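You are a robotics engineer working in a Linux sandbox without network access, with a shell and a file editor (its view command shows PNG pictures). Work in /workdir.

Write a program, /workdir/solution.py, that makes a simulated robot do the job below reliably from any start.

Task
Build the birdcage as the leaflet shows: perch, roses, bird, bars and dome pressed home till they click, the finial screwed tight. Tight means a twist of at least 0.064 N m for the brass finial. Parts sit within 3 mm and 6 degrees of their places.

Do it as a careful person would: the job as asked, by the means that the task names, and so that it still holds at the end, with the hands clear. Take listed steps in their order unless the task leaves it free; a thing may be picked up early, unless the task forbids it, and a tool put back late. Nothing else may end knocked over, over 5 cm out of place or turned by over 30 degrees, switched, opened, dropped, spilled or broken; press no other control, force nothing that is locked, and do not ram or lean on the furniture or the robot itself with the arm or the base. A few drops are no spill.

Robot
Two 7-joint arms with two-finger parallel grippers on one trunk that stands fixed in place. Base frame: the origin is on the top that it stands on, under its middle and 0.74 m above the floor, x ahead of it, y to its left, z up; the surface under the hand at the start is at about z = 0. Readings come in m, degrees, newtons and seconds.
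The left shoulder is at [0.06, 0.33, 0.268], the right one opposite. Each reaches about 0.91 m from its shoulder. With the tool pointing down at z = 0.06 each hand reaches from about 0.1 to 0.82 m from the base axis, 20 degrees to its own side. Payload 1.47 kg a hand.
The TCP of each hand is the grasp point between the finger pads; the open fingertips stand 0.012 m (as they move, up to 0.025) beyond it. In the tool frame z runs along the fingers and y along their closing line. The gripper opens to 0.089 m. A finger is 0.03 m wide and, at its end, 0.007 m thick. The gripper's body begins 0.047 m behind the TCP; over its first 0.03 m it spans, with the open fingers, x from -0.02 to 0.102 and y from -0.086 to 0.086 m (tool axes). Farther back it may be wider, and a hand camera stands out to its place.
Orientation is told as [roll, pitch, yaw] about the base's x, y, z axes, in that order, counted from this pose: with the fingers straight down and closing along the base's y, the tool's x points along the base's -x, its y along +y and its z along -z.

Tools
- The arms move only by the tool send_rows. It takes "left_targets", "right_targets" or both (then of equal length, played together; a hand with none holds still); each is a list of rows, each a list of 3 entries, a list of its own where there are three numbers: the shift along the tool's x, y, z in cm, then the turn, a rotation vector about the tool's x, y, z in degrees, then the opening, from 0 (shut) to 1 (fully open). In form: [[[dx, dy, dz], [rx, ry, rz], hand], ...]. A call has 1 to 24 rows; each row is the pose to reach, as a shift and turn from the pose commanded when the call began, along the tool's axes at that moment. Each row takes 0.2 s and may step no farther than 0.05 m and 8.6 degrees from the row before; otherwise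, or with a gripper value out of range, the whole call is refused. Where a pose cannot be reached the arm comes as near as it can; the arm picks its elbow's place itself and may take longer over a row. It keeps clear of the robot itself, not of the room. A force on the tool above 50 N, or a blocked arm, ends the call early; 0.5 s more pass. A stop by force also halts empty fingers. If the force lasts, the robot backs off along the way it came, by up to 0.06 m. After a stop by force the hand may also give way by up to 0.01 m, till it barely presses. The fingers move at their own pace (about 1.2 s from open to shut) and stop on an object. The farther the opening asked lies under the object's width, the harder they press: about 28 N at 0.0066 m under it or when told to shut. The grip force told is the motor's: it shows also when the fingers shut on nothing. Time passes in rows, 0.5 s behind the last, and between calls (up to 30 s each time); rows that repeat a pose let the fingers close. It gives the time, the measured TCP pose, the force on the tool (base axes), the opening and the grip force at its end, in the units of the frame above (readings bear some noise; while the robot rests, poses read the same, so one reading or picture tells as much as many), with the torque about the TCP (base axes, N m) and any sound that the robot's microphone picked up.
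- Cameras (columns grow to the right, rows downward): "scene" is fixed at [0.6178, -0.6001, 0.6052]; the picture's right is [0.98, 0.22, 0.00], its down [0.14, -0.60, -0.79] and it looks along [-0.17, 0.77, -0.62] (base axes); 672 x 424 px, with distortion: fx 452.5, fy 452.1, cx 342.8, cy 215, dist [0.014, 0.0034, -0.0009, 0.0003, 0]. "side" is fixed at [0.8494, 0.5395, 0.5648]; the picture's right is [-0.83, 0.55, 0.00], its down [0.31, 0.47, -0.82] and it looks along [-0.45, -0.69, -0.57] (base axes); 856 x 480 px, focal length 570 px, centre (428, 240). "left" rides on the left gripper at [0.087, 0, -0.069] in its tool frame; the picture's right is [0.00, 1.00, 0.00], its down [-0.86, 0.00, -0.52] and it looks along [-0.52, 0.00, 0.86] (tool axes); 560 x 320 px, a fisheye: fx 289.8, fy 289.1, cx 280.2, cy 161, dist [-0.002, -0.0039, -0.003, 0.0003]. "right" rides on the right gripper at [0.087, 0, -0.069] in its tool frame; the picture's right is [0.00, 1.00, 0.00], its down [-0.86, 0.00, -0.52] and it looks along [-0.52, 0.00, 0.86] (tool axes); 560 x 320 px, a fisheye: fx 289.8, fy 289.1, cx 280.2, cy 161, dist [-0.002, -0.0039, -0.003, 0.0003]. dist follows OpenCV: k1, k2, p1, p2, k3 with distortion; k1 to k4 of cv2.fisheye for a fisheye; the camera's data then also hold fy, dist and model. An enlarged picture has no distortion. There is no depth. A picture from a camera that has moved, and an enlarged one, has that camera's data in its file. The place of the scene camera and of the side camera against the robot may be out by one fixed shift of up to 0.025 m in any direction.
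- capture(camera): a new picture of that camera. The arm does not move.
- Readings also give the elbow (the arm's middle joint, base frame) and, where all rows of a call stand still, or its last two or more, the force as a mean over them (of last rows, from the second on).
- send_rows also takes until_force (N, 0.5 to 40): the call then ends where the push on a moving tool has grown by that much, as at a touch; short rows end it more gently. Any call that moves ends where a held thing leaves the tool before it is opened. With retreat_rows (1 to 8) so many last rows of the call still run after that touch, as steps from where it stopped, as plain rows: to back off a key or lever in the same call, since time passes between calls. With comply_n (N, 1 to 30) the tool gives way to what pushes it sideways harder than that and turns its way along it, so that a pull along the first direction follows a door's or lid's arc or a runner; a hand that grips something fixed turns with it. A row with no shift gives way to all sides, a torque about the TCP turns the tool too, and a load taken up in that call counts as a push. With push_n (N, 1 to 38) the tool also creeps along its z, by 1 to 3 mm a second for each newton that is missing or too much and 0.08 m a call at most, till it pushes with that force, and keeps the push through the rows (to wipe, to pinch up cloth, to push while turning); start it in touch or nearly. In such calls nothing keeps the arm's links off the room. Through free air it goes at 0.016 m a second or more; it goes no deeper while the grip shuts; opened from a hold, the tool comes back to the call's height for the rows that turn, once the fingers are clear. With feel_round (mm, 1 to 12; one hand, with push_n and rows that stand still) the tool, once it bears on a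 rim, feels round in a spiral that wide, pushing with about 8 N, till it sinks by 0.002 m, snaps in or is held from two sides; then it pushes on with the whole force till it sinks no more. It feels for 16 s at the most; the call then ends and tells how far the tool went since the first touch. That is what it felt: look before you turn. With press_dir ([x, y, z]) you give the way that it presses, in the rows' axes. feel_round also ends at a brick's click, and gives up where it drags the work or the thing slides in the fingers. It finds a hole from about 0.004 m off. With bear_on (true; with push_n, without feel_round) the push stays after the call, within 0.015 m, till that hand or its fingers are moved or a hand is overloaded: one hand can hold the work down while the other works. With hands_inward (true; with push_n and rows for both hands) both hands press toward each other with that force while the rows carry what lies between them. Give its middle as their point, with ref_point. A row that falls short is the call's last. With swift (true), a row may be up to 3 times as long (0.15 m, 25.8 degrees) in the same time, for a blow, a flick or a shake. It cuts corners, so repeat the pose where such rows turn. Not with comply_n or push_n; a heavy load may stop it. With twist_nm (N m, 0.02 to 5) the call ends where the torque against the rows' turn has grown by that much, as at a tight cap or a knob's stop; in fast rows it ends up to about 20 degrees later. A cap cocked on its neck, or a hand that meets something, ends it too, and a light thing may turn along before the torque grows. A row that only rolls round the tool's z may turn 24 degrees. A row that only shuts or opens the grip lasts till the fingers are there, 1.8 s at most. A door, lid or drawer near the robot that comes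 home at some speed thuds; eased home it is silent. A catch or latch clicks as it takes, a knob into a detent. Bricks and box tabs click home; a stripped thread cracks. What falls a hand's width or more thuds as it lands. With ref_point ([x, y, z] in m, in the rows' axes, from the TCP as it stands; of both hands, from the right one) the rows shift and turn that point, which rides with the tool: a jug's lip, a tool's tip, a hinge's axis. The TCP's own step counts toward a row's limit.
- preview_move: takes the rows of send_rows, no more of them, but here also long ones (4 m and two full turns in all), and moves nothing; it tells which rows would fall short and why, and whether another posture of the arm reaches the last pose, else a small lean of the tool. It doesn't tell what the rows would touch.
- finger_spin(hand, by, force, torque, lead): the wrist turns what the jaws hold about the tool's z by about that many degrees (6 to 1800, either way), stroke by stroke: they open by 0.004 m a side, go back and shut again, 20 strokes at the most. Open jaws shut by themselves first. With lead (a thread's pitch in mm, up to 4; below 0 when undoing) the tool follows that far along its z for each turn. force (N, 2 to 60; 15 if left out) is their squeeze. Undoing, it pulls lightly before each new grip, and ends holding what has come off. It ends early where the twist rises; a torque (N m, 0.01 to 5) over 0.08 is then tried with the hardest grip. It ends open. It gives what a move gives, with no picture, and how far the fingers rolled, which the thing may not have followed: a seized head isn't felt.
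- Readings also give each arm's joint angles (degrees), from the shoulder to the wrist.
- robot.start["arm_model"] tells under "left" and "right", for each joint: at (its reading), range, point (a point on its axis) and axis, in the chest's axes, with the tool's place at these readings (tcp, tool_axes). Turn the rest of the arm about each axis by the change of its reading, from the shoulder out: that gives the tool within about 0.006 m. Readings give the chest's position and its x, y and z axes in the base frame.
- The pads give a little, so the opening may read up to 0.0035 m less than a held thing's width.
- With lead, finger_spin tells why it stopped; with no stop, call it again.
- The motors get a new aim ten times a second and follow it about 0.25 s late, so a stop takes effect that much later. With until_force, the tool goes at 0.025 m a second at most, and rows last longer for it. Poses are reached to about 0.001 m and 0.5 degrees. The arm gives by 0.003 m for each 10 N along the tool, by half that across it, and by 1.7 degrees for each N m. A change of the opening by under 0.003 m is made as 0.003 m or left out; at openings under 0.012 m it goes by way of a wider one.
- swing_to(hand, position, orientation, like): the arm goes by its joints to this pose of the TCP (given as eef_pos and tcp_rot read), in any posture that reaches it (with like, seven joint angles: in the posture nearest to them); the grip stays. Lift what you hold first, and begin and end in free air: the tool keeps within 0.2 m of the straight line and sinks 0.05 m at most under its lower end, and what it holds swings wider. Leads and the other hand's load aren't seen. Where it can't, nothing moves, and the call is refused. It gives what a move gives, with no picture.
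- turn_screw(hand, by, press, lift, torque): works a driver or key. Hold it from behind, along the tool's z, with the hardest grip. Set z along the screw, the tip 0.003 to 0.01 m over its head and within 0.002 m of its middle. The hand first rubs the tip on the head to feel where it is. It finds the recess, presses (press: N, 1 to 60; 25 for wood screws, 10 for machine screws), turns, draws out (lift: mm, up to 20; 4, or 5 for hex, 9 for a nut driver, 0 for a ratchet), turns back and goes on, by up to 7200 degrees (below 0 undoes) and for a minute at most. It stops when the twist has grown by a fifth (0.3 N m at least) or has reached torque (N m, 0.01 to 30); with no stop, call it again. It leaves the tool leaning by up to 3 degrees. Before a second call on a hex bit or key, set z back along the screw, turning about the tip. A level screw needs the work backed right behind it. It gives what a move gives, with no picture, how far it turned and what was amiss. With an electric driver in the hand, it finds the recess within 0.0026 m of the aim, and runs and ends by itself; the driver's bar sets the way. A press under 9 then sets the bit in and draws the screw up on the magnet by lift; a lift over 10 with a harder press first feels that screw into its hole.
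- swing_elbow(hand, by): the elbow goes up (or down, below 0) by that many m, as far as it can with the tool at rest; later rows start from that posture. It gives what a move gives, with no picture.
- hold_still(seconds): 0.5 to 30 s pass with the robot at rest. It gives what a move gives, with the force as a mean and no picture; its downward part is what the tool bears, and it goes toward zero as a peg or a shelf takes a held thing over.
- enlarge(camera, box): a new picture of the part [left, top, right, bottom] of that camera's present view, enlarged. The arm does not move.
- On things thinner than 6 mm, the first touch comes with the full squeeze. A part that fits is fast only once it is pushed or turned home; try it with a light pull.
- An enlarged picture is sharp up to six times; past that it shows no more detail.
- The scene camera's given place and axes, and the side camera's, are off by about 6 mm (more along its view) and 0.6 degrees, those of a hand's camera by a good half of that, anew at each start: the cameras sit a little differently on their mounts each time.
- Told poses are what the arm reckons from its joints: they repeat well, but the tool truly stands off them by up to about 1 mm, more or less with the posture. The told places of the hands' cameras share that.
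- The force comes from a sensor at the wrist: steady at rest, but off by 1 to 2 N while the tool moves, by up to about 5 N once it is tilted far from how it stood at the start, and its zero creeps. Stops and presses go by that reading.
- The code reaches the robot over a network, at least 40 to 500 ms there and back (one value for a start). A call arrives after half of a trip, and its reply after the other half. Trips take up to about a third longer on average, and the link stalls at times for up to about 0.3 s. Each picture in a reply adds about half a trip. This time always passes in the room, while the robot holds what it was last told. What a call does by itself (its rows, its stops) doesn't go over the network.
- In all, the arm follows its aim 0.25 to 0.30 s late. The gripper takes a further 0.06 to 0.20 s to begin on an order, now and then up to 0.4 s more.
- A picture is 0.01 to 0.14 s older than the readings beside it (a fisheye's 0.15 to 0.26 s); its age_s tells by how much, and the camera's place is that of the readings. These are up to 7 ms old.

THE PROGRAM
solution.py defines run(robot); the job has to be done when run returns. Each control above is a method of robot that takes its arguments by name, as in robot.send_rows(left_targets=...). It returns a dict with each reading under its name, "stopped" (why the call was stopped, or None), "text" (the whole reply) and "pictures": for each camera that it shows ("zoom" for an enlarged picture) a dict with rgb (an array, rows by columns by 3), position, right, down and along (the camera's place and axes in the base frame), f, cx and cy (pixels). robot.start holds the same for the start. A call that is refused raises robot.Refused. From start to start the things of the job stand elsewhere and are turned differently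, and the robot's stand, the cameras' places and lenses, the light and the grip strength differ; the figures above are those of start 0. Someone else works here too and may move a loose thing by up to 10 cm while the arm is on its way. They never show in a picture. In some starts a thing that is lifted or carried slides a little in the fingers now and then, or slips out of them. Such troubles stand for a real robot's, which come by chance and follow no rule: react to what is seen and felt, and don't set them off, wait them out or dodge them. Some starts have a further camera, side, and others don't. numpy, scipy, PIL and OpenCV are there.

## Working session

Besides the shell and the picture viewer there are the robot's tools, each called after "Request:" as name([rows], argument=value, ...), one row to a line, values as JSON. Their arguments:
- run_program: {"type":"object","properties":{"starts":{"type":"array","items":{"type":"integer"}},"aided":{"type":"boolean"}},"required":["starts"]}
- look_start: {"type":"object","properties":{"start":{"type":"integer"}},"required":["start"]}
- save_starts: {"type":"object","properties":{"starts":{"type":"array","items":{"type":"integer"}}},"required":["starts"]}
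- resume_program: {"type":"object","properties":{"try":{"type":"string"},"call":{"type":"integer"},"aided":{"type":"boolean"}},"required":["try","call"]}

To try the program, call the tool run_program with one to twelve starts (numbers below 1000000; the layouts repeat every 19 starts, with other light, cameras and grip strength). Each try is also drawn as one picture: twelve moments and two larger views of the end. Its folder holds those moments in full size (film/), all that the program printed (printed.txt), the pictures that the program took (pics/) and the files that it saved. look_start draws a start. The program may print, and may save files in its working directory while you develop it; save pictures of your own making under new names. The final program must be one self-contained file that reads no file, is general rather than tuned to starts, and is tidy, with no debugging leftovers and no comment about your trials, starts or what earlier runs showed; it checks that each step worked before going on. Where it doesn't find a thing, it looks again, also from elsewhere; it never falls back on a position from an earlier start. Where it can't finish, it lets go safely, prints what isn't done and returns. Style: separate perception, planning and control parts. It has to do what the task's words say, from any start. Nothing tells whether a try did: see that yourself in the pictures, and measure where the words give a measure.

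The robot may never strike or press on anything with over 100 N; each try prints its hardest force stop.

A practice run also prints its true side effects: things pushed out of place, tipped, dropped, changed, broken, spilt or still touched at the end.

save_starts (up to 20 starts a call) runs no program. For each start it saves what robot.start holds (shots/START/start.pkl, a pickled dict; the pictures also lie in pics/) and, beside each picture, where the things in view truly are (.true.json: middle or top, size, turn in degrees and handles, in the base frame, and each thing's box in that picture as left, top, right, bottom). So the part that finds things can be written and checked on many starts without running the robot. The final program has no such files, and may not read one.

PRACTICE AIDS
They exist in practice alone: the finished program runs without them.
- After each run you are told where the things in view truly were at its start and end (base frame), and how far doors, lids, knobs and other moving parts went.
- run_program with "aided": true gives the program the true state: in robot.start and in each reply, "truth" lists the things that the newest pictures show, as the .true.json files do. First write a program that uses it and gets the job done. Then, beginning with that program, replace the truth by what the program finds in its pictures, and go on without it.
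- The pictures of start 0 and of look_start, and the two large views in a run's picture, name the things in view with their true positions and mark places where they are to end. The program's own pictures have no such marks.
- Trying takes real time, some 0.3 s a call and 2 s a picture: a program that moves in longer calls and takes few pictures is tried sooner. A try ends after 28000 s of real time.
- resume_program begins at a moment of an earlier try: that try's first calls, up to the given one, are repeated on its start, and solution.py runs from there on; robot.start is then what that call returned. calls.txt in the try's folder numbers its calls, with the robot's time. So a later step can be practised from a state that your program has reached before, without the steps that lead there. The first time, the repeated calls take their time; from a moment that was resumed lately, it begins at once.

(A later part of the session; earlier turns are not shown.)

```bash
cd /workdir; cat src/e_planning.py
```

```text
# ======================================================================================================
# Planning, part 1: the arms, the room they have, and the ways to hold each part
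# ======================================================================================================

NO_WAY = float('inf')
GOOD_ENOUGH = 0.25        # a search doesn't go on for a saving as small as this
ROUGH = 45                # the cost of having to move a part before it can be taken properly
STAND_OFF = 45 * MM       # a hand comes in straight along its fingers from this far
EASY_POSTURES = np.radians([(50, 0, -25, 100, 0, 75, 0), (80, 0, -55, 100, 0, 75, 0), (20, 0, 5, 100, 0, 75, 0)])
LINK_RADIUS = 0.05
REARMOST = -0.13          # the x behind which no link goes: the robot stands with its back to a wall


class Arm:
    """The kinematics of one arm; side is 1 for the left one and -1 for the right one."""

    def __init__(self, model, chest, side):
        self.side = side
        self.zero = np.radians(model['at'])
        self.low, self.high = np.radians(model['range']).T + np.radians([[6], [-6]])
        self.points, self.axes = carry(chest, model['point']), np.array(model['axis']) @ chest[:3, :3].T
        self.tool = chest @ pose(axes(model['tool_axes'][2], np.array(model['tool_axes'][0])), model['tcp'])
        self.shoulder = self.points[1]
        self.roll_sense = np.sign(self.axes[6] @ self.tool[:3, 2])

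    def forward(self, joints):
        """The tool's pose, and a point on each joint's axis and that axis."""
        rotation, shift, points, directions = np.eye(3), ORIGIN, np.zeros((7, 3)), np.zeros((7, 3))
        for index, turned in enumerate(joints - self.zero):
            points[index], directions[index] = rotation @ self.points[index] + shift, rotation @ self.axes[index]
            rotation = rotation @ cv2.Rodrigues(self.axes[index] * turned)[0]
            shift = points[index] - rotation @ self.points[index]
        return pose(rotation, shift) @ self.tool, points, directions

    def solve(self, tool, joints, wrap=False):
        """Joint angles near the given ones that reach this pose, or None; with wrap the wrist may roll right round."""
        for _ in range(40):
            reached, points, directions = self.forward(joints)
            error = twist_to(reached, tool) * (1, 1, 1, 0.3, 0.3, 0.3)
            size = np.linalg.norm(error)
            if size < 0.3 * MM:
                return joints if self.low[6] <= joints[6] <= self.high[6] else None
            slopes = np.vstack([np.cross(directions, reached[:3, 3] - points).T, 0.3 * directions.T])
            joints = joints + slopes.T @ np.linalg.solve(slopes @ slopes.T + 1e-4 * np.eye(6), error * min(1, 0.15 / size))
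            roll = (joints[6] + np.pi) % (2 * np.pi) - np.pi if wrap else joints[6]
            joints = np.r_[np.clip(joints, self.low, self.high)[:6], roll]
        return None

    def rolled_towards(self, tool, joints):
        """These joint angles, with the last one set to bring the tool's x axis nearest to that of the pose."""
        wanted = self.forward(joints)[0][:3, :3].T @ tool[:3, 0]
        return np.r_[joints[:6], joints[6] + self.roll_sense * np.radians(bearing(wanted))]

    def balls(self, joints):
        """The centres of balls that together make up the arm's links."""
        tool, points, directions = self.forward(joints)
        shoulder, wrist = points[1] - self.side * 0.085 * directions[1], points[5] + self.side * 0.045 * directions[5]
        corners = [shoulder, points[3], wrist, points[5], backed(tool, 0.2)[:3, 3]]
        return np.vstack([np.linspace(a, b, count) for a, b, count in zip(corners, corners[1:], (6, 6, 2, 3))])

    def strain(self, joints):
        room = np.minimum(joints - self.low, self.high - joints)
        return 0.3 * np.sum((joints - EASY_POSTURES[0]) ** 2 * (1, 1, 1, 1, 1, 1, 0.1)) + np.sum(np.maximum(0.3 - room, 0)) * 5


def box_gap(opening, points, most=0.03):
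    """The least distance, up to most, between the gripper and points that are told in the tool's frame."""
    points = np.column_stack([points[:, 0], np.abs(points[:, 1]), points[:, 2]])
    for low, high in np.delete(gripper_boxes(opening), np.s_[4:8], axis=0):
        near = points[(points[:, 2] > low[2] - most) & (points[:, 2] < high[2] + most) & (points[:, 1] < high[1] + most)]
        outside = np.maximum(np.maximum(low - near, near - high), 0)
        most = min(most, np.sqrt(np.einsum('ij,ij->i', outside, outside).min(initial=1)))
    return most


def crowding(gap, wanted=12 * MM):
    """The cost of passing this near to something."""
    return max(wanted / gap - 1, 0) if gap > wanted / 16 else NO_WAY


class Room:
    """What a hand has to keep clear of: the surfaces, the leaflet, the things and further points."""

    def __init__(self, scene, besides=(), further=()):
        self.scene = scene
        foot, low, high = scene.leaflet
        leaflet = block((0, low, 0), (0, high, LEAFLET_HEIGHT), 6 * MM)
        leaflet[:, 0] = np.polyval(foot, leaflet[:, 1]) - leaflet[:, 2] / LEAFLET_SLOPE
        clouds = [thing.cloud for thing in scene.things(*besides)]
        self.cloud = thinned(np.vstack([leaflet, *clouds, *further]), 2.5 * MM)
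        self.tree = cKDTree(self.cloud)

    def height(self, points):
        """How far the lowest of these points is above the table or the board."""
        return np.min(points[:, 2] - self.scene.surface(points[:, :2]))

    def floor_gap(self, tool, opening):
        return self.height(carry(tool, np.vstack(gripper_solids(opening))))

    def gripper_gap(self, tool, opening):
        local = carry(inverse(tool), self.cloud)
        return box_gap(opening, local[(local[:, 2] < 0.06) & (np.abs(local[:, 1]) < 0.12) & (np.abs(local[:, 0]) < 0.15)])

    def squeeze(self, tool, *openings):
        """The cost of the tightness in which a gripper comes in to a pose and works there with these openings."""
        if min(self.floor_gap(tool, opening) for opening in openings) < 1.2 * MM:
            return NO_WAY
        cost = crowding(min(self.gripper_gap(tool, opening) for opening in openings))
        for distance in (0.02, STAND_OFF) if cost < NO_WAY else ():
            cost = max(cost, crowding(self.gripper_gap(backed(tool, distance), max(openings))))
        return cost

    def gap(self, points, most=0.1):
        return min(self.tree.query(points, distance_upper_bound=most)[0].min(), most)

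    def links_gap(self, arm, joints):
        balls = arm.balls(joints)
        return min(self.gap(balls), self.height(balls), balls[:, 0].min() - REARMOST) - LINK_RADIUS

    def sight_cost(self, point, camera):
        """The cost of the things that stand in the way of looking at a point."""
        way = np.linspace(point, camera, 40)
        return 3 * max(0.0, 1 - self.gap(way[way[:, 2] > point[2] + 0.018]) / 0.012)


@dataclass(frozen=True, eq=False)
class Grasp:
    tool: np.ndarray      # the tool's pose in the frame of the part
    width: float
    cost: float
    fits: bool            # whether the part can be fitted when it is held so
    rough: bool = False   # whether it is only good for moving the part to a free spot


def pinches(point, approach, closing, width, overlaps, offsets=(0,), cost=0.0, fits=False):
    """Grasps with the fingertips so many mm past a point and the fingers' middle so many mm beside it.

    The first overlap and the first offset are the best ones. The camera may be on either side.
    """
    approach = unit(approach)
    across = unit(np.cross(closing, approach))
    for (i, overlap), (j, offset), side in itertools.product(enumerate(overlaps), enumerate(offsets), (1, -1)):
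        centre = (np.array(point) + overlap * approach + offset * across) * MM - fingertips(width * MM) * approach
        yield Grasp(pose(axes(approach, side * across), centre), width * MM, cost + 0.5 * i + 0.4 * j, fits)


def leaning(point, width, overlaps, offsets, leans, cost=0.0):
    """Grasps across a part's z axis from its +x side, leaning by these angles towards its top."""
    return [grasp for lean in leans
            for grasp in pinches(point, turn(Y, -lean) @ -X, Y, width, overlaps, offsets, cost + abs(lean) / 40)]


def rolled(grasps, angles):
    return [replace(grasp, tool=pose(turn(Z, angle)) @ grasp.tool) for grasp in grasps for angle in angles]


TAIL = turn(Y, -32)
GRASPS = {
    perch: [*pinches((0, 0, 37), -Z, Y, 14, (14,), (0, 6), fits=True),
            *leaning((0, 0, 1.4), 18, (6, 3.5), (-6, 0, -11, 6, 11), (0, 15, -15, 30, -30)),
            *leaning((0, 0, -5), 8, (6, 4), (-12,), (0,), cost=2)],
    rose: [*pinches((0, 0, 6), -Z, Y, 31.7, (7, 6), (0, 4, 7, 9), fits=True),
           *(grasp for lean, offsets in ((8, (0, 5, -5, 9)), (16, (5, 9)))
             for grasp in pinches((0, 0, 6), turn(Y, lean) @ -Z, Y, 31.7, (7,), offsets, lean / 8, True)),
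           *pinches((0, 0, 6), -Z, Y, 31.7, (4.3,), (0, 4, 7), 15, True),
           *pinches((0, 0, -6), Z, Y, 3.8, (3.5,), (0, 6, 11))],
    bird: [*pinches((3, 0, 14.5), -Z, Y, 22, (5.5,), (0, -6, 6), fits=True),
           *rolled(leaning((0, 0, -5), 3.8, (7, 4), (-12.3,), (0,)), range(0, 360, 15)),
           *(grasp for side in (1, -1) for lean in (0, 20, -20) for grasp in pinches(
               (20, 0, 20) + 6 * TAIL[:, 0], TAIL @ turn(Z, lean) @ (side * Y), side * TAIL[:, 2], 4, (5,), (-12.5,), 3))],
    bar: [*pinches((0, 0, 96), -Z, Y, 12, (10,), fits=True),
          *(grasp for z, width, outward, cost in ((48, 6, 0, 0), (35, 6, 0, 0.4), (60, 6, 0, 0.8), (70, 6, 0, 1.2),
                                                  (24, 6, 0, 1.2), (2, 10, -9, 4), (96, 12, 9, 4))
            for lean, overlap, offset, extra in ((0, 3.5, outward, 0), (0, 2, outward, 6), (20, 2, -10.5, 5), (-20, 2, 10.5, 5),
                                                 (35, 2.3, -12.6, 5), (-35, 2.3, 12.6, 5))
            for grasp in leaning((0, 0, z), width, (overlap,), (offset,), (lean,), cost + extra))],
    ring: [*pinches((50.6, 0, 4.5), -Z, X, 19.8, (3.5, 2.2), fits=True),
           *rolled([grasp for lean in (0, 30, -30, 60, -60) for grasp in pinches(
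               (52, 0, 4.5), turn(Z, lean) @ -X, Z, 9, (6, 1), (0, 9, -9), abs(lean) / 40)], (0, 15, 30))],
    dome: [*pinches((0, 0, 56), -Z, Y, 22, (5,), (0, 6), fits=True), *pinches((42.5, 0, 0), Z, X, 10.9, (2.5,)),
           *rolled(leaning((40, 0, 24), 3.2, (6,), (0,), (0, 20), cost=2), [22.5])],
    finial: [*pinches((0, 0, 7.5), -Z, Y, 24, (3.5,), fits=True),
             *leaning((0, 0, 7.5), 24, (4,), (0, 8, -8), range(-75, 76, 15))],
}


def rough_grasps(thing):
    """Pinches from all sides in which the pads meet a thing at points that lie about opposite each other."""
    height = thing.middle[2] - thing.cloud[:, 2].min()
    for yaw, lean in itertools.product(range(0, 360, 15), (0, 15, -15, 30, -30, 45, 60)):
        frame = pose(turn(Z, yaw) @ turn(Y, lean) @ FINGERS_DOWN, thing.middle)
        cloud, rise = carry(inverse(frame), thing.cloud), frame[2, 0]
        offsets = np.arange(cloud[:, 0].min() - 9 * MM, cloud[:, 0].max() + 12 * MM, 6 * MM)
        for offset, clearance in itertools.product(offsets, (1.6 * MM, 6 * MM, 13 * MM)):
            tips = (height - clearance + offset * rise - 16 * MM * abs(rise)) / -frame[2, 2]
            pinched = cloud[(np.abs(cloud[:, 0] - offset) < 15 * MM) & (cloud[:, 2] < tips)]
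            if len(pinched) < 10:
                continue
            low, high = pinched[:, 1].min(), pinched[:, 1].max()
            touches = np.array([pinched[np.abs(pinched[:, 1] - side) < 0.5 * MM].mean(0) for side in (low, high)])
            askew = np.linalg.norm((touches[1] - touches[0])[::2]) / (high - low + 4 * MM)
            inside = min(tips - touches[:, 2].max(), 15 * MM - np.abs(touches[:, 0] - offset).max())
            if high - low < 0.07 and askew < 0.4 and inside > 1.5 * MM:
                tool = frame @ pose(position=(offset, (low + high) / 2, tips - fingertips(high - low)))
                cost = ROUGH + 15 * askew + 15 * MM / inside + 100 * abs(touches[:, 0].mean())
                cost += 20 * (thing.kind is rose and high - low < 0.027)      # its petals hold only across the rim
                yield Grasp(inverse(thing.place) @ tool, round(high - low, 3), cost, False, True)


# ======================================================================================================
# Planning, part 2: choosing hands, grasps, places and routes
# ======================================================================================================

@dataclass
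class Pick:
    hand: 'Hand'
    grasp: Grasp
    tool: np.ndarray
    opening: float        # of the fingers while they come in


def cheapest(options, *further):
    """The least cost among (cost, option) pairs and its option, or None. Further costs are added as they are needed."""
    queue = [(cost, index, 0, option) for index, (cost, option) in enumerate(options) if cost < NO_WAY]
    heapq.heapify(queue)
    while queue:
        cost, index, done, option = heapq.heappop(queue)
        if done == len(further):
            return cost + done * GOOD_ENOUGH, option
        cost += further[done](option) - GOOD_ENOUGH
        if cost < NO_WAY:
            heapq.heappush(queue, (cost, index, done + 1, option))
    return NO_WAY, None


def tilt_cost(tool):
    return (angle_between(tool[:3, 2], -Z) / 30) ** 2


def camera_aimed(hand, point, distance, along, fingers):
    """The tool pose at which a hand's camera looks along a direction at a point, with the fingers to one side."""
    down = axes(along, fingers)[:, 0]
    return pose(axes(along, np.cross(down, along)), point - distance * unit(along)) @ inverse(hand.eye)


@functools.lru_cache(maxsize=None)
def meeting_spots(side):
    """Costs and poses for a handover: z points from the giver to the taker, x halfway between their fingers."""
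    return [(5 * height + (abs(yaw) + abs(lean)) / 60, pose(turn(Z, yaw) @ turn(Y, lean) @ axes(-side * Y, -Z), (0.46, 0, height)))
            for height, yaw, lean in itertools.product((0.1, 0.17, 0.28), (0, 30, -30), (0, -25))]


class Planner:
    def __init__(self, scene, hands):
        self.scene, self.hands = scene, hands
        self.in_vain = []     # the poses from which parts were to be taken and were not

    def other(self, hand):
        return self.hands[self.hands[0] is hand]

    def rest(self, hand):
        side = hand.arm.side
        return fingers_down((0.42, self.scene.board[0][1, 3] + 0.42 * side, 0.3), 120 * side)

    def room_for(self, hand):
        """The room that a hand has, with the other one where it now is."""
        other = self.other(hand)
        links = other.arm.balls(other.joints)[6:, None] + ellipsoid(ORIGIN, LINK_RADIUS, count=60)
        further = [links.reshape(-1, 3), carry(other.pose, np.vstack(gripper_solids(other.opening)))]
        if other.load:
            further.append(carry(other.pose, other.load.cloud))
< truncated lines 274-291 >
...ol, joints) is None:
            return NO_WAY
        return strain + (0 if watched is None else room.sight_cost(watched, (backed(tool, STAND_OFF) @ hand.eye)[:3, 3]))

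    def viewpoint(self, hand, thing, unlike=None):
        """A pose from which a hand's camera sees a thing well, from another side than from the pose unlike."""
        room, point = Room(self.scene, [thing]), thing.middle
        options = [(2 * rise + (0 if unlike is None else 3 * max(0, heading(yaw) @ -unlike[:3, 0] - 0.2)),
                    fingers_down((*point[:2], thing.cloud[:, 2].max() + rise), yaw))
                   for rise in (0.11, 0.16, 0.23) for yaw in range(0, 360, 30)]
        return cheapest(options, lambda tool: room.sight_cost(point, (tool @ hand.eye)[:3, 3]),
                        lambda tool: crowding(room.gripper_gap(tool, hand.opening), 0.03),
                        lambda tool: self.posture(hand, tool, room)[0])[1]

    def seating(self, hand, kind, grip, goal, width):
        """The cost of fitting a part that has the pose grip in a hand, and the tool's pose for it."""
        room, tools = Room(self.scene, [plinth]), [place @ inverse(grip) for place in kind.alike(goal)]
        clearance = carry(tools[0], np.vstack(gripper_solids(width)))[:, 2].min() - PLINTH_TOP
        return cheapest([(tilt_cost(tool) + crowding(clearance + kind.peg - kind.entry, 6 * MM), tool) for tool in tools],
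                        lambda tool: room.squeeze(tool, width + 6 * MM), lambda tool: self.stance(hand, tool, room, goal[:3, 3]))

    def picking(self, thing, sequel):
        """The least cost of picking a thing up and going on from there, and the Pick for it."""
        best = self.best_pick(thing, thing.kind.alike(thing.place), GRASPS[thing.kind], sequel)
        if best[0] > ROUGH + 15 and thing.kind not in (bar, ring, dome):
            return min(best, self.best_pick(thing, [thing.place], rough_grasps(thing), lambda *_: 0), key=lambda pair: pair[0])
        return best

    def best_pick(self, thing, places, grasps, sequel):
        room, options = Room(self.scene, [thing]), []
        for place, grasp in itertools.product(places, grasps):
            tool = place @ grasp.tool
            if tool[2, 2] < -0.3:
                cost = grasp.cost + tilt_cost(tool) + 8 * tool[2, 1] ** 2 + (0 if grasp.fits else 12)
                cost += 4 * sum(np.linalg.norm(twist_to(tried, tool) / spread(10, 25)) < 1 for tried in self.in_vain)
                options += [(cost + extra + max(0, -8 * hand.arm.side * tool[1, 3]),
                             Pick(hand, grasp, tool, round(grasp.width + 2 * slack * MM, 4)))
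                            for hand in self.hands for slack, extra in ((6, 0), (4, 0.5), (2.5, 1.5))]
        return cheapest(options, lambda pick: room.squeeze(pick.tool, pick.grasp.width, pick.opening),
                        lambda pick: self.stance(pick.hand, pick.tool, room, thing.middle),
                        lambda pick: sequel(pick.hand, pick.grasp))

    def sequel(self, kind, goal):
        """A function that tells the cost of getting a part to its goal once a hand holds it by a grasp."""
        @functools.lru_cache(maxsize=None)
        def cost_of(hand, grasp):
            grip = inverse(grasp.tool)
            if grasp.fits:
                return self.seating(hand, kind, grip, goal, grasp.width)[0]
            cost = self.handover(hand, kind, grip, grasp.width)[0] / 3
            return cost if cost < NO_WAY else 20 + self.setting_down(hand, kind, grip, grasp.width)[0]

        return cost_of

    def choosing(self, kind, sequel):
        """Of the loose things of a kind, the one that is in the way or else easiest to take, and the Pick for it if there is one."""
        things = self.scene.of_kind(kind)
        in_the_way = [thing for thing in things if thing.score > SURE and self.scene.on_plinth(thing.cloud[:, :2]).any()]
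        picks = [(*self.picking(thing, sequel), thing) for thing in in_the_way or things]
        _, pick, thing = min(picks, default=(NO_WAY, None, None),
                             key=lambda option: min(option[0], 99) - 5 * option[2].score + 50 * (option[2].score < SURE))
        return thing, pick

    def still_good(self, pick, tool, thing):
        """Whether a Pick can be made with the tool at this pose in place of the planned one."""
        return (np.linalg.norm(twist_to(pick.tool, tool) / spread(8, 16)) < 1
                and Room(self.scene, [thing]).squeeze(shifted(tool, 1.5 * MM * Z), pick.grasp.width, pick.opening) < NO_WAY)

    def withdrawal(self, hand):
        """The pose to which a hand draws back with what it has just grasped: along its fingers, or else out sideways."""
        room = Room(self.scene)
        ways = [-STAND_OFF * hand.aim[:3, 2]] + [length * (heading(yaw) + 0.2 * Z) for length in (0.04, 0.09) for yaw in range(0, 360, 10)]

        def rubbing(way):
            path = [*np.linspace(8 * MM * unit(way), way, 12), *(way + np.outer(np.linspace(0.01, 0.12, 8), Z))]
            gaps = np.array([self.gap_at(hand, shifted(hand.aim, shift), room) for shift in path])
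            return np.sum(np.maximum(1 - gaps / (3 * MM), 0))

        return shifted(hand.aim, cheapest([(min(index, 1), way) for index, way in enumerate(ways)], rubbing)[1])

    def sighting(self, hand, tool):
        """Two poses from which a hand's camera sees the cage from different sides, the last being the given one."""
        room = Room(self.scene)
        pivot = pose(position=carry(tool, hand.load.place[:3, 3]))
        options = [(abs(abs(roll) - 90) / 30 + 30 * lift, shifted(pivot, lift * Z) @ pose(turn(Z, roll)) @ inverse(pivot) @ tool)
                   for roll in (90, -90, 60, -60, 120, -120) for lift in (0, 0.03, 0.07)]
        _, other = cheapest(options, lambda post: crowding(self.gap_at(hand, post, room), 0.02) + self.posture(hand, post, room)[0])
        return [other, tool]

    def handover(self, giver, kind, grip, opening):
        """The cost of handing a part over, and the giver's pose for it and the other hand's Pick."""
        taker, room, options = self.other(giver), Room(self.scene), []
        giver_cloud = np.vstack(gripper_solids(opening))
        for place, grasp in itertools.product(kind.alike(grip, 45), [grasp for grasp in GRASPS[kind] if grasp.fits]):
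            local, spread_to = place @ grasp.tool, round(grasp.width + 12 * MM, 4)
            cramp = crowding(box_gap(spread_to, carry(inverse(local), giver_cloud), 6 * MM), 6 * MM)
            if cramp < NO_WAY:
                meeting = inverse(pose(axes(Z - local[:3, 2], Z + local[:3, 2] + X / 100), place[:3, 3]))
                for cost, spot in meeting_spots(giver.arm.side):
                    options.append((grasp.cost + cramp + cost, (spot @ meeting, Pick(taker, grasp, spot @ meeting @ local, spread_to))))
        return cheapest(options, lambda option: crowding(room.gap(carry(option[0] @ grip, kind.shape.cloud)), 0.03),
                        lambda option: room.squeeze(option[0], opening + 12 * MM) + room.squeeze(option[1].tool, option[1].opening),
                        lambda option: self.stance(giver, option[0], room) + self.stance(taker, option[1].tool, room))

    def free_spots(self, room, count=6):
        """The places on the board that lie farthest from everything."""
        spots = cells_of(TABLE)[::5, ::5].reshape(-1, 2)
        spots = spots[(self.scene.beyond_board(spots) < -0.04) & (np.abs(spots[:, 1]) < 0.3)]
        free = room.tree.query(np.insert(spots, 2, 0.03, axis=1))[0] + 0.1 * spots[:, 0]
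        for _ in range(count):
            spot = spots[np.argmax(free)]
            free[np.linalg.norm(spots - spot, axis=1) < 0.08] = 0
            yield np.r_[spot, BOARD_HEIGHT]

    def setting_down(self, hand, kind, grip, opening):
        """The cost of setting a part down in a free spot, as handily as may be, and its pose there."""
        room, options = Room(self.scene), []
        for spot, (rank, (up, lift)) in itertools.product(self.free_spots(room), enumerate(kind.rests)):
            rest = resting(kind, up, 0)
            for place in kind.alike(rest) if lift == 0 else ():
                for yaw in range(0, 360, 30) if (place @ inverse(grip))[2, 2] < -0.3 and abs(up[2]) < 1 else (0,):
                    there = pose(turn(Z, yaw), spot) @ place
                    options.append((9 * rank + tilt_cost(there @ inverse(grip)), there))

        def regrasp_cost(place):
            return NO_WAY if self.best_pick(Thing(kind, place), kind.alike(place), GRASPS[kind], lambda *_: 0)[1] is None else 0

        return cheapest(options, lambda place: room.squeeze(shifted(place @ inverse(grip), 4 * MM * Z), opening, opening + 8 * MM),
                        lambda place: self.stance(hand, place @ inverse(grip), room), regrasp_cost)

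    def lowering(self, hand):
        """A pose over a free spot from which a hand can go straight down till its load touches."""
        room = Room(self.scene)
        options = [(rank + abs(yaw - 130) / 100, fingers_down(spot + 0.2 * Z, yaw * hand.arm.side))
                   for rank, spot in enumerate(self.free_spots(room)) for yaw in range(-50, 310, 30)]
        return cheapest(options, lambda tool: room.squeeze(shifted(tool, -0.17 * Z), hand.opening + 10 * MM),
                        lambda tool: self.posture(hand, tool, room)[0] + self.stance(hand, shifted(tool, -0.17 * Z), room))[1]

    def tamping(self, hand, thing):
        """The pose at which a hand's shut fingers bear on the top of a fitted thing."""
        over = fingers_down((thing.kind.shape.cloud[:, 2].max() + fingertips(0)) * Z, 0)
        return self.seating(hand, thing.kind, inverse(over), thing.place, 0)[1]

    def gauging(self, hand):
        """Three poses in which a hand shows the foot of its load to the other one's camera, and that hand's pose."""
        room, watcher, side = Room(self.scene), self.other(hand), hand.arm.side
        foot = carry(hand.load.place, -hand.load.kind.peg / 2 * Z)
        options = []
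        for x, y, height, yaw in itertools.product((0.47, 0.52, 0.42), (0, 0.08, -0.08), (0.09, 0.15, 0.24, 0.3), (0, 20, -20)):
            point, lean = np.array([x, y, height]), turn(Z, yaw) @ turn(X, -25 * side)
            shown = [pose(lean @ turn(Z, side * roll) @ FINGERS_DOWN, point) @ pose(position=-foot[2] * Z) for roll in (40, 140, 240)]
            options.append((4 * height + 3 * abs(y) + abs(yaw) / 60,
                            (point, shown, camera_aimed(watcher, point, 0.2, lean @ (side * Y), Z))))

        def view_cost(option):
            point, along = option[0], (option[2] @ watcher.eye)[:3, 2]
            behind = np.linspace(point - 0.2 * along, point + along * (point[2] - BOARD_HEIGHT) / -along[2], 50)
            return min(crowding(room.gap(behind), 0.025), 2) + crowding(room.gap(point[None]), 0.04)

        def poses(option):
            return [(watcher, option[2])] + [(hand, tool) for tool in option[1]]

        return cheapest(options, view_cost,
                        lambda option: sum(crowding(room.gripper_gap(tool, who.opening), 0.025) for who, tool in poses(option)),
                        lambda option: sum(self.posture(who, tool, room)[0] for who, tool in poses(option)) / 2)[1]

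    def gap_at(self, hand, tool, room):
        """The least gap round a hand and its load at a pose."""
        gaps = [room.gripper_gap(tool, hand.opening), room.floor_gap(tool, hand.opening)]
        if hand.load:
            cloud = carry(tool, hand.load.cloud)
            gaps += [room.gap(cloud, 0.03), room.height(cloud)]
        return min(gaps)

    def passable(self, hand, start, end, room):
        """Whether the arm, the gripper and the load keep clear of everything on a swing between two postures.

        The tool may go as even turns of the joints take it, in a straight line, or anywhere between the two.
        """
        count = int(np.abs((end - start) * (3, 3, 3, 3, 2, 2, 1)).max() / 0.1) + 2
        first, last = (hand.arm.forward(joints)[0][:3, 3] for joints in (start, end))
        for joints, straight in zip(np.linspace(start, end, count), np.linspace(first, last, count)):
            tool = hand.arm.forward(joints)[0]
            aside = straight - tool[:3, 3]
            shifts = np.linspace(ORIGIN, aside, int(np.linalg.norm(aside) / 0.02 + 1.8))
            margin = 15 * MM + 0.1 * min(np.linalg.norm(straight - first), np.linalg.norm(straight - last), 0.1)
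            if room.links_gap(hand.arm, joints) < MM or any(self.gap_at(hand, shifted(tool, shift), room) < margin
                                                            for shift in shifts):
                return False
        return True

    def lifts(self, hand, tool, room):
        """The heights above a pose to and from which a hand can go straight."""
        least = min(self.gap_at(hand, tool, room), 8 * MM) - MM
        free = itertools.takewhile(lambda lift: self.gap_at(hand, shifted(tool, lift * Z), room) > least,
                                   np.arange(17) * 15 * MM)
        return list(free)[::3]

    def routes(self, hand, tool):
        """Ways to a pose: a pose straight above the hand, one above the aim, and a posture for that.

        The lowest way comes first. Where the robot doesn't take that it may go round about, so the highest ones follow.
        """
        room, here = self.room_for(hand), hand.aim
        starts = {rise: hand.arm.solve(shifted(here, rise * Z), hand.joints) for rise in self.lifts(hand, here, room)}
        ends = {drop: self.posture(hand, shifted(tool, drop * Z), room)[1] for drop in self.lifts(hand, tool, room)}
        pairs = sorted(itertools.product(starts, ends), key=sum)

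        def free(pairs):
            for rise, drop in pairs:
                start, end = starts[rise], ends[drop]
                if start is not None and end is not None and self.passable(hand, start, end, room):
                    yield shifted(here, rise * Z), shifted(tool, drop * Z), end

        return itertools.chain(itertools.islice(free(pairs), 1), itertools.islice(free(reversed(pairs)), 7))

    def way_out(self, hand):
        """A pose nearby that a hemmed-in hand reaches by going straight, best along its fingers; None if it has room."""
        room, here = self.room_for(hand), hand.pose

        def tightness(tool):
            joints = hand.arm.solve(tool, hand.joints)
            gap = -0.02 if joints is None else min(self.gap_at(hand, tool, room), room.links_gap(hand.arm, joints) + 0.01)
            return max(1 - gap / 0.02, 0) ** 2

        ways = [-here[:3, 2], Z] + [unit(heading(yaw) + rise * Z) for rise in (1, 0.1) for yaw in range(0, 360, 30)]
        return None if tightness(here) == 0 else cheapest(
            [(0.5 * min(index, 1), shifted(here, STAND_OFF * way)) for index, way in enumerate(ways)],
            lambda tool: sum(tightness(between(here, tool, share)) for share in np.linspace(0.1, 1, 10)))[1]
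```

```bash
cd /workdir; cat src/f_control.py
```

```text
# ======================================================================================================
# Control: moving, feeling and looking with one hand
# ======================================================================================================

NOMINAL_EYE = pose(axes((-0.517, 0, 0.856), Y), (0.087, 0, -0.068))
LEAST_GRIP_STEP = 3.05 * MM


class Mishap(Exception):
    """A step didn't work out."""


class Loss(Mishap):
    """A part has left the fingers."""


class BadGrip(Mishap):
    """A part is of no use the way it sits in the fingers."""


class Link:
    """The robot, its latest readings and what it has heard."""

    def __init__(self, robot):
        self.robot, self.readings, self.clicked = robot, robot.start, False

    def call(self, name, **arguments):
        try:
            reply = getattr(self.robot, name)(**arguments)
        except self.robot.Refused as refusal:
            raise Mishap(f'{name} was refused: {refusal}') from refusal
        if 'left_eef_pos' in reply:
            self.readings = reply
        self.clicked |= any(line.startswith('heard') and ('snap' in line or 'click' in line)
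                            for line in reply['text'].splitlines())
        return reply


class Hand:
    def __init__(self, link, name):
        self.link, self.name = link, name
        start = link.robot.start
        chest = pose(np.array(start['chest axes']).T, start['chest position'])
        self.arm = Arm(start['arm_model'][name], chest, 1 if name == 'left' else -1)
        self.aim = self.pose          # the pose last commanded, which the rows count from
        self.asked = self.opening     # the opening last commanded
        self.eye = NOMINAL_EYE        # the camera's pose in the tool's frame
        self.calibrated = False
        self.lens = self.cast = None
        self.load = None              # the thing in the fingers, with its place told in the tool's frame
        self.held_by = None           # the grasp that holds it
        self.idle_force, self.idle_torque = np.zeros(3), 0.0

    def reading(self, name):
        return self.link.readings[f'{self.name}_{name}']

    @property
    def pose(self):
        turned = Rotation.from_euler('xyz', self.reading('tcp_rot'), degrees=True).as_matrix()
        return pose(turned @ FINGERS_DOWN, self.reading('eef_pos'))

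    @property
    def joints(self):
        return np.radians(self.reading('joint angles'))

    @property
    def opening(self):
        return round(max(self.reading('grip_width'), 0), 3)

    @property
    def push(self):
        """The force on the tool beyond that in free air."""
        return self.reading('ft_force') - self.idle_force

    def holds(self):
        return self.reading('grip_width') > self.asked + 1.2 * MM

    def check_load(self):
        if self.load and not self.holds():
            lost, self.load = self.load, None
            raise Loss(f'the {lost.kind.name} slipped out of the fingers')

    def send(self, poses, **options):
        rows = []
        for target in poses:
            twist = twist_to(np.eye(4), inverse(self.aim) @ target)
            rows.append([(100 * twist[:3]).tolist(), np.degrees(twist[3:]).tolist(), min(float(self.asked / FULL_OPENING), 1)])
        return self.link.call('send_rows', **{f'{self.name}_targets': rows}, **options)

    def move(self, target, step=0.025, rest=0, **stop):
        """Goes straight to a pose. With a stop (until_force or twist_nm) it tells whether that ended the move."""
        twist = twist_to(self.aim, target)
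        if np.abs(twist).max() < 1e-6 and not rest:
            return False
        count = int(max(np.linalg.norm(twist[:3]) / step, np.degrees(np.linalg.norm(twist[3:])) / 6)) + 1
        poses = [between(self.aim, target, (index + 1) / count) for index in range(count)] + [target] * rest
        for first in range(0, len(poses), 24):
            rows = poses[first:first + 24]
            stopped = self.send(rows, **stop)['stopped']
            if stopped:
                way = rows[-1][:3, 3] - self.aim[:3, 3]
                share = (self.pose[:3, 3] - self.aim[:3, 3]) @ way / (way @ way + 1e-12)
                self.aim = between(self.aim, rows[-1], share) if 'until_force' in stop else self.pose
                self.check_load()
                if not stop:
                    raise Mishap(f'the {self.name} hand was stopped: {stopped}')
                return True
            self.aim = rows[-1]
        self.check_load()
        return False

    def shift(self, shift, **options):
        return self.move(shifted(self.aim, shift), **options)

    def swing(self, tool, joints):
        """Goes to a pose by the joints, and tells whether the robot took the order."""
        if np.abs(twist_to(self.aim, tool)).max() < 1e-6:
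            return True
        angles = Rotation.from_matrix(tool[:3, :3] @ FINGERS_DOWN).as_euler('xyz', degrees=True)
        try:
            stopped = self.link.call('swing_to', hand=self.name, position=tool[:3, 3].tolist(),
                                     orientation=angles.tolist(), like=np.degrees(joints).tolist())['stopped']
        except Mishap as refusal:
            note('refused', refusal)
            return False
        self.aim = self.pose if stopped else tool
        self.check_load()
        if stopped:
            raise Mishap(f'the {self.name} arm was stopped: {stopped}')
        return True

    def tare(self):
        self.idle_force, self.idle_torque = np.array(self.reading('ft_force')), self.reading('ft_torque')[2]

    def grip(self, opening):
        """Sets the opening, and waits for fingers that have not yet got there or met something."""
        self.asked = float(np.clip(opening, 0, FULL_OPENING))
        self.send([self.aim])
        if self.opening < self.asked - 2 * MM or self.holds() and self.reading('gripper_force') < 2:
            note('grip waits', self.asked, self.reading('grip_width'), self.reading('gripper_force'))
            self.link.call('hold_still', seconds=0.7)

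    def grip_lightly(self, first):
        """Closes to an opening and then on till it presses with some 16 N.

        Fingers that barely touch a thing hunt and may overshoot, so a small step is made from clear of it.
        """
        asked = first
        while asked > first - 15 * MM:
            self.grip(asked)
            force = self.reading('gripper_force')
            note('grasp', asked, self.reading('grip_width'), force, self.push)
            if force > 13 and self.holds():
                break
            step = max(17.5 - force, 4) / 4.2 * MM
            if step < LEAST_GRIP_STEP:
                self.grip(max(self.opening + 2 * MM, asked + LEAST_GRIP_STEP))
            asked -= step

    def grasp(self, kind, grasp):
        """Makes a grasp where the hand is; a light one on a rose's paper petals."""
        opening = self.asked
        if kind is rose and grasp.width > 6 * MM:
            self.grip_lightly(grasp.width + (2 if grasp.rough else -4.7) * MM)
        else:
            self.grip(0)
            note('grasp', 0, self.reading('grip_width'), self.reading('gripper_force'), self.push)
        if not self.holds() or not grasp.rough and abs(self.opening - grasp.width) > max(3.5 * MM, 0.18 * grasp.width):
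            self.grip(opening)
            raise Mishap(f'the fingers did not close on the {kind.name}')
        planned = inverse(self.pose) @ self.aim
        centred = shifted(planned, -carry(planned, fingertips(grasp.width) * Z)[1] * Y)
        self.load, self.held_by = Thing(kind, centred @ inverse(grasp.tool)), grasp

    def let_go(self, slack):
        self.load = None
        self.grip(self.opening + 2 * slack)

    def leave(self, slack, distance=STAND_OFF):
        """Lets go and backs off along the fingers."""
        self.let_go(slack)
        self.move(backed(self.aim, distance), step=0.01)

    def press(self, most_force, lowest):
        """Pushes straight down, step by step, till a click, a force or a height."""
        line = self.pose
        inward = unit((self.arm.shoulder - line[:3, 3]) * (1, 1, 0))
        for _ in range(45):
            if self.link.clicked or self.push[2] > most_force or self.pose[2, 3] < lowest:
                break
            # Under load the arm yields away from its shoulder; each step makes up for that.
            step = 0.6 * twist_to(self.pose, line)
            step[:3] += 0.15 * MM * self.push + 0.5 * MM * inward * (self.push[2] > 2)
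            step[2] = -MM
            self.move(twisted(self.aim, step, self.aim[:3, 3]), rest=1)
            note('press', self.push, twist_to(line, self.pose) * np.r_[[1000] * 3, [57.3] * 3])
        self.relax()

    def relax(self):
        self.move(self.pose, step=2 * MM)

    def roll(self, angle, axis, **stop):
        """Turns the tool clockwise, seen from above, about an upright axis. Tells whether a stop ended that."""
        count = int(abs(angle) / 100) + 1
        return any(self.move(twisted(self.aim, np.r_[ORIGIN, -np.radians(angle / count) * Z], axis), **stop) for _ in range(count))

    def tighten(self, axis, torque):
        """Turns in small steps, and tells whether two of them running met this torque."""
        met = 0
        for _ in range(30):
            self.roll(2.5, axis)
            met = met + 1 if self.reading('ft_torque')[2] - self.idle_torque > torque else 0
            note('tighten', str(self.reading('ft_torque')), self.push, self.pose[:3, 3])
            if met == 2:
                break
        return met == 2

    def view(self, reply):
        data = next(iter(reply['pictures'].values()))
        if self.cast is None:
            self.cast = board_hue(data['rgb'])
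        picture = Picture(data, board_hue(data['rgb'], self.cast))
        view = View(picture, self.pose @ self.eye, np.zeros(picture.size[::-1], np.uint8))
        return view.behind(gripper_solids(self.opening)[:8], self.pose, (0.5 if self.calibrated else 6) * MM)

    def look(self):
        """The whole picture of this hand's camera, taken once the arms are at rest."""
        self.link.call('hold_still', seconds=0.5)
        view = self.view(self.link.call('capture', camera=self.name))
        self.lens = view.picture
        return view

    def enlarge(self, centre, half):
        half = np.clip(half, self.lens.size[0] / 12, self.lens.size[1] / 2 - 1)
        centre = np.clip(centre, half, self.lens.size - half)
        return self.view(self.link.call('enlarge', camera=self.name, box=np.r_[centre - half, centre + half].tolist()))

    def look_at(self, point, size):
        """An enlarged picture of what lies round a point, taken once the arms are at rest."""
        self.link.call('hold_still', seconds=0.5)
        local = carry(inverse(self.pose @ self.eye), point)
        return self.enlarge(self.lens.project(local[None])[0], self.lens.focal[0] * size / 2 / np.linalg.norm(local))
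```

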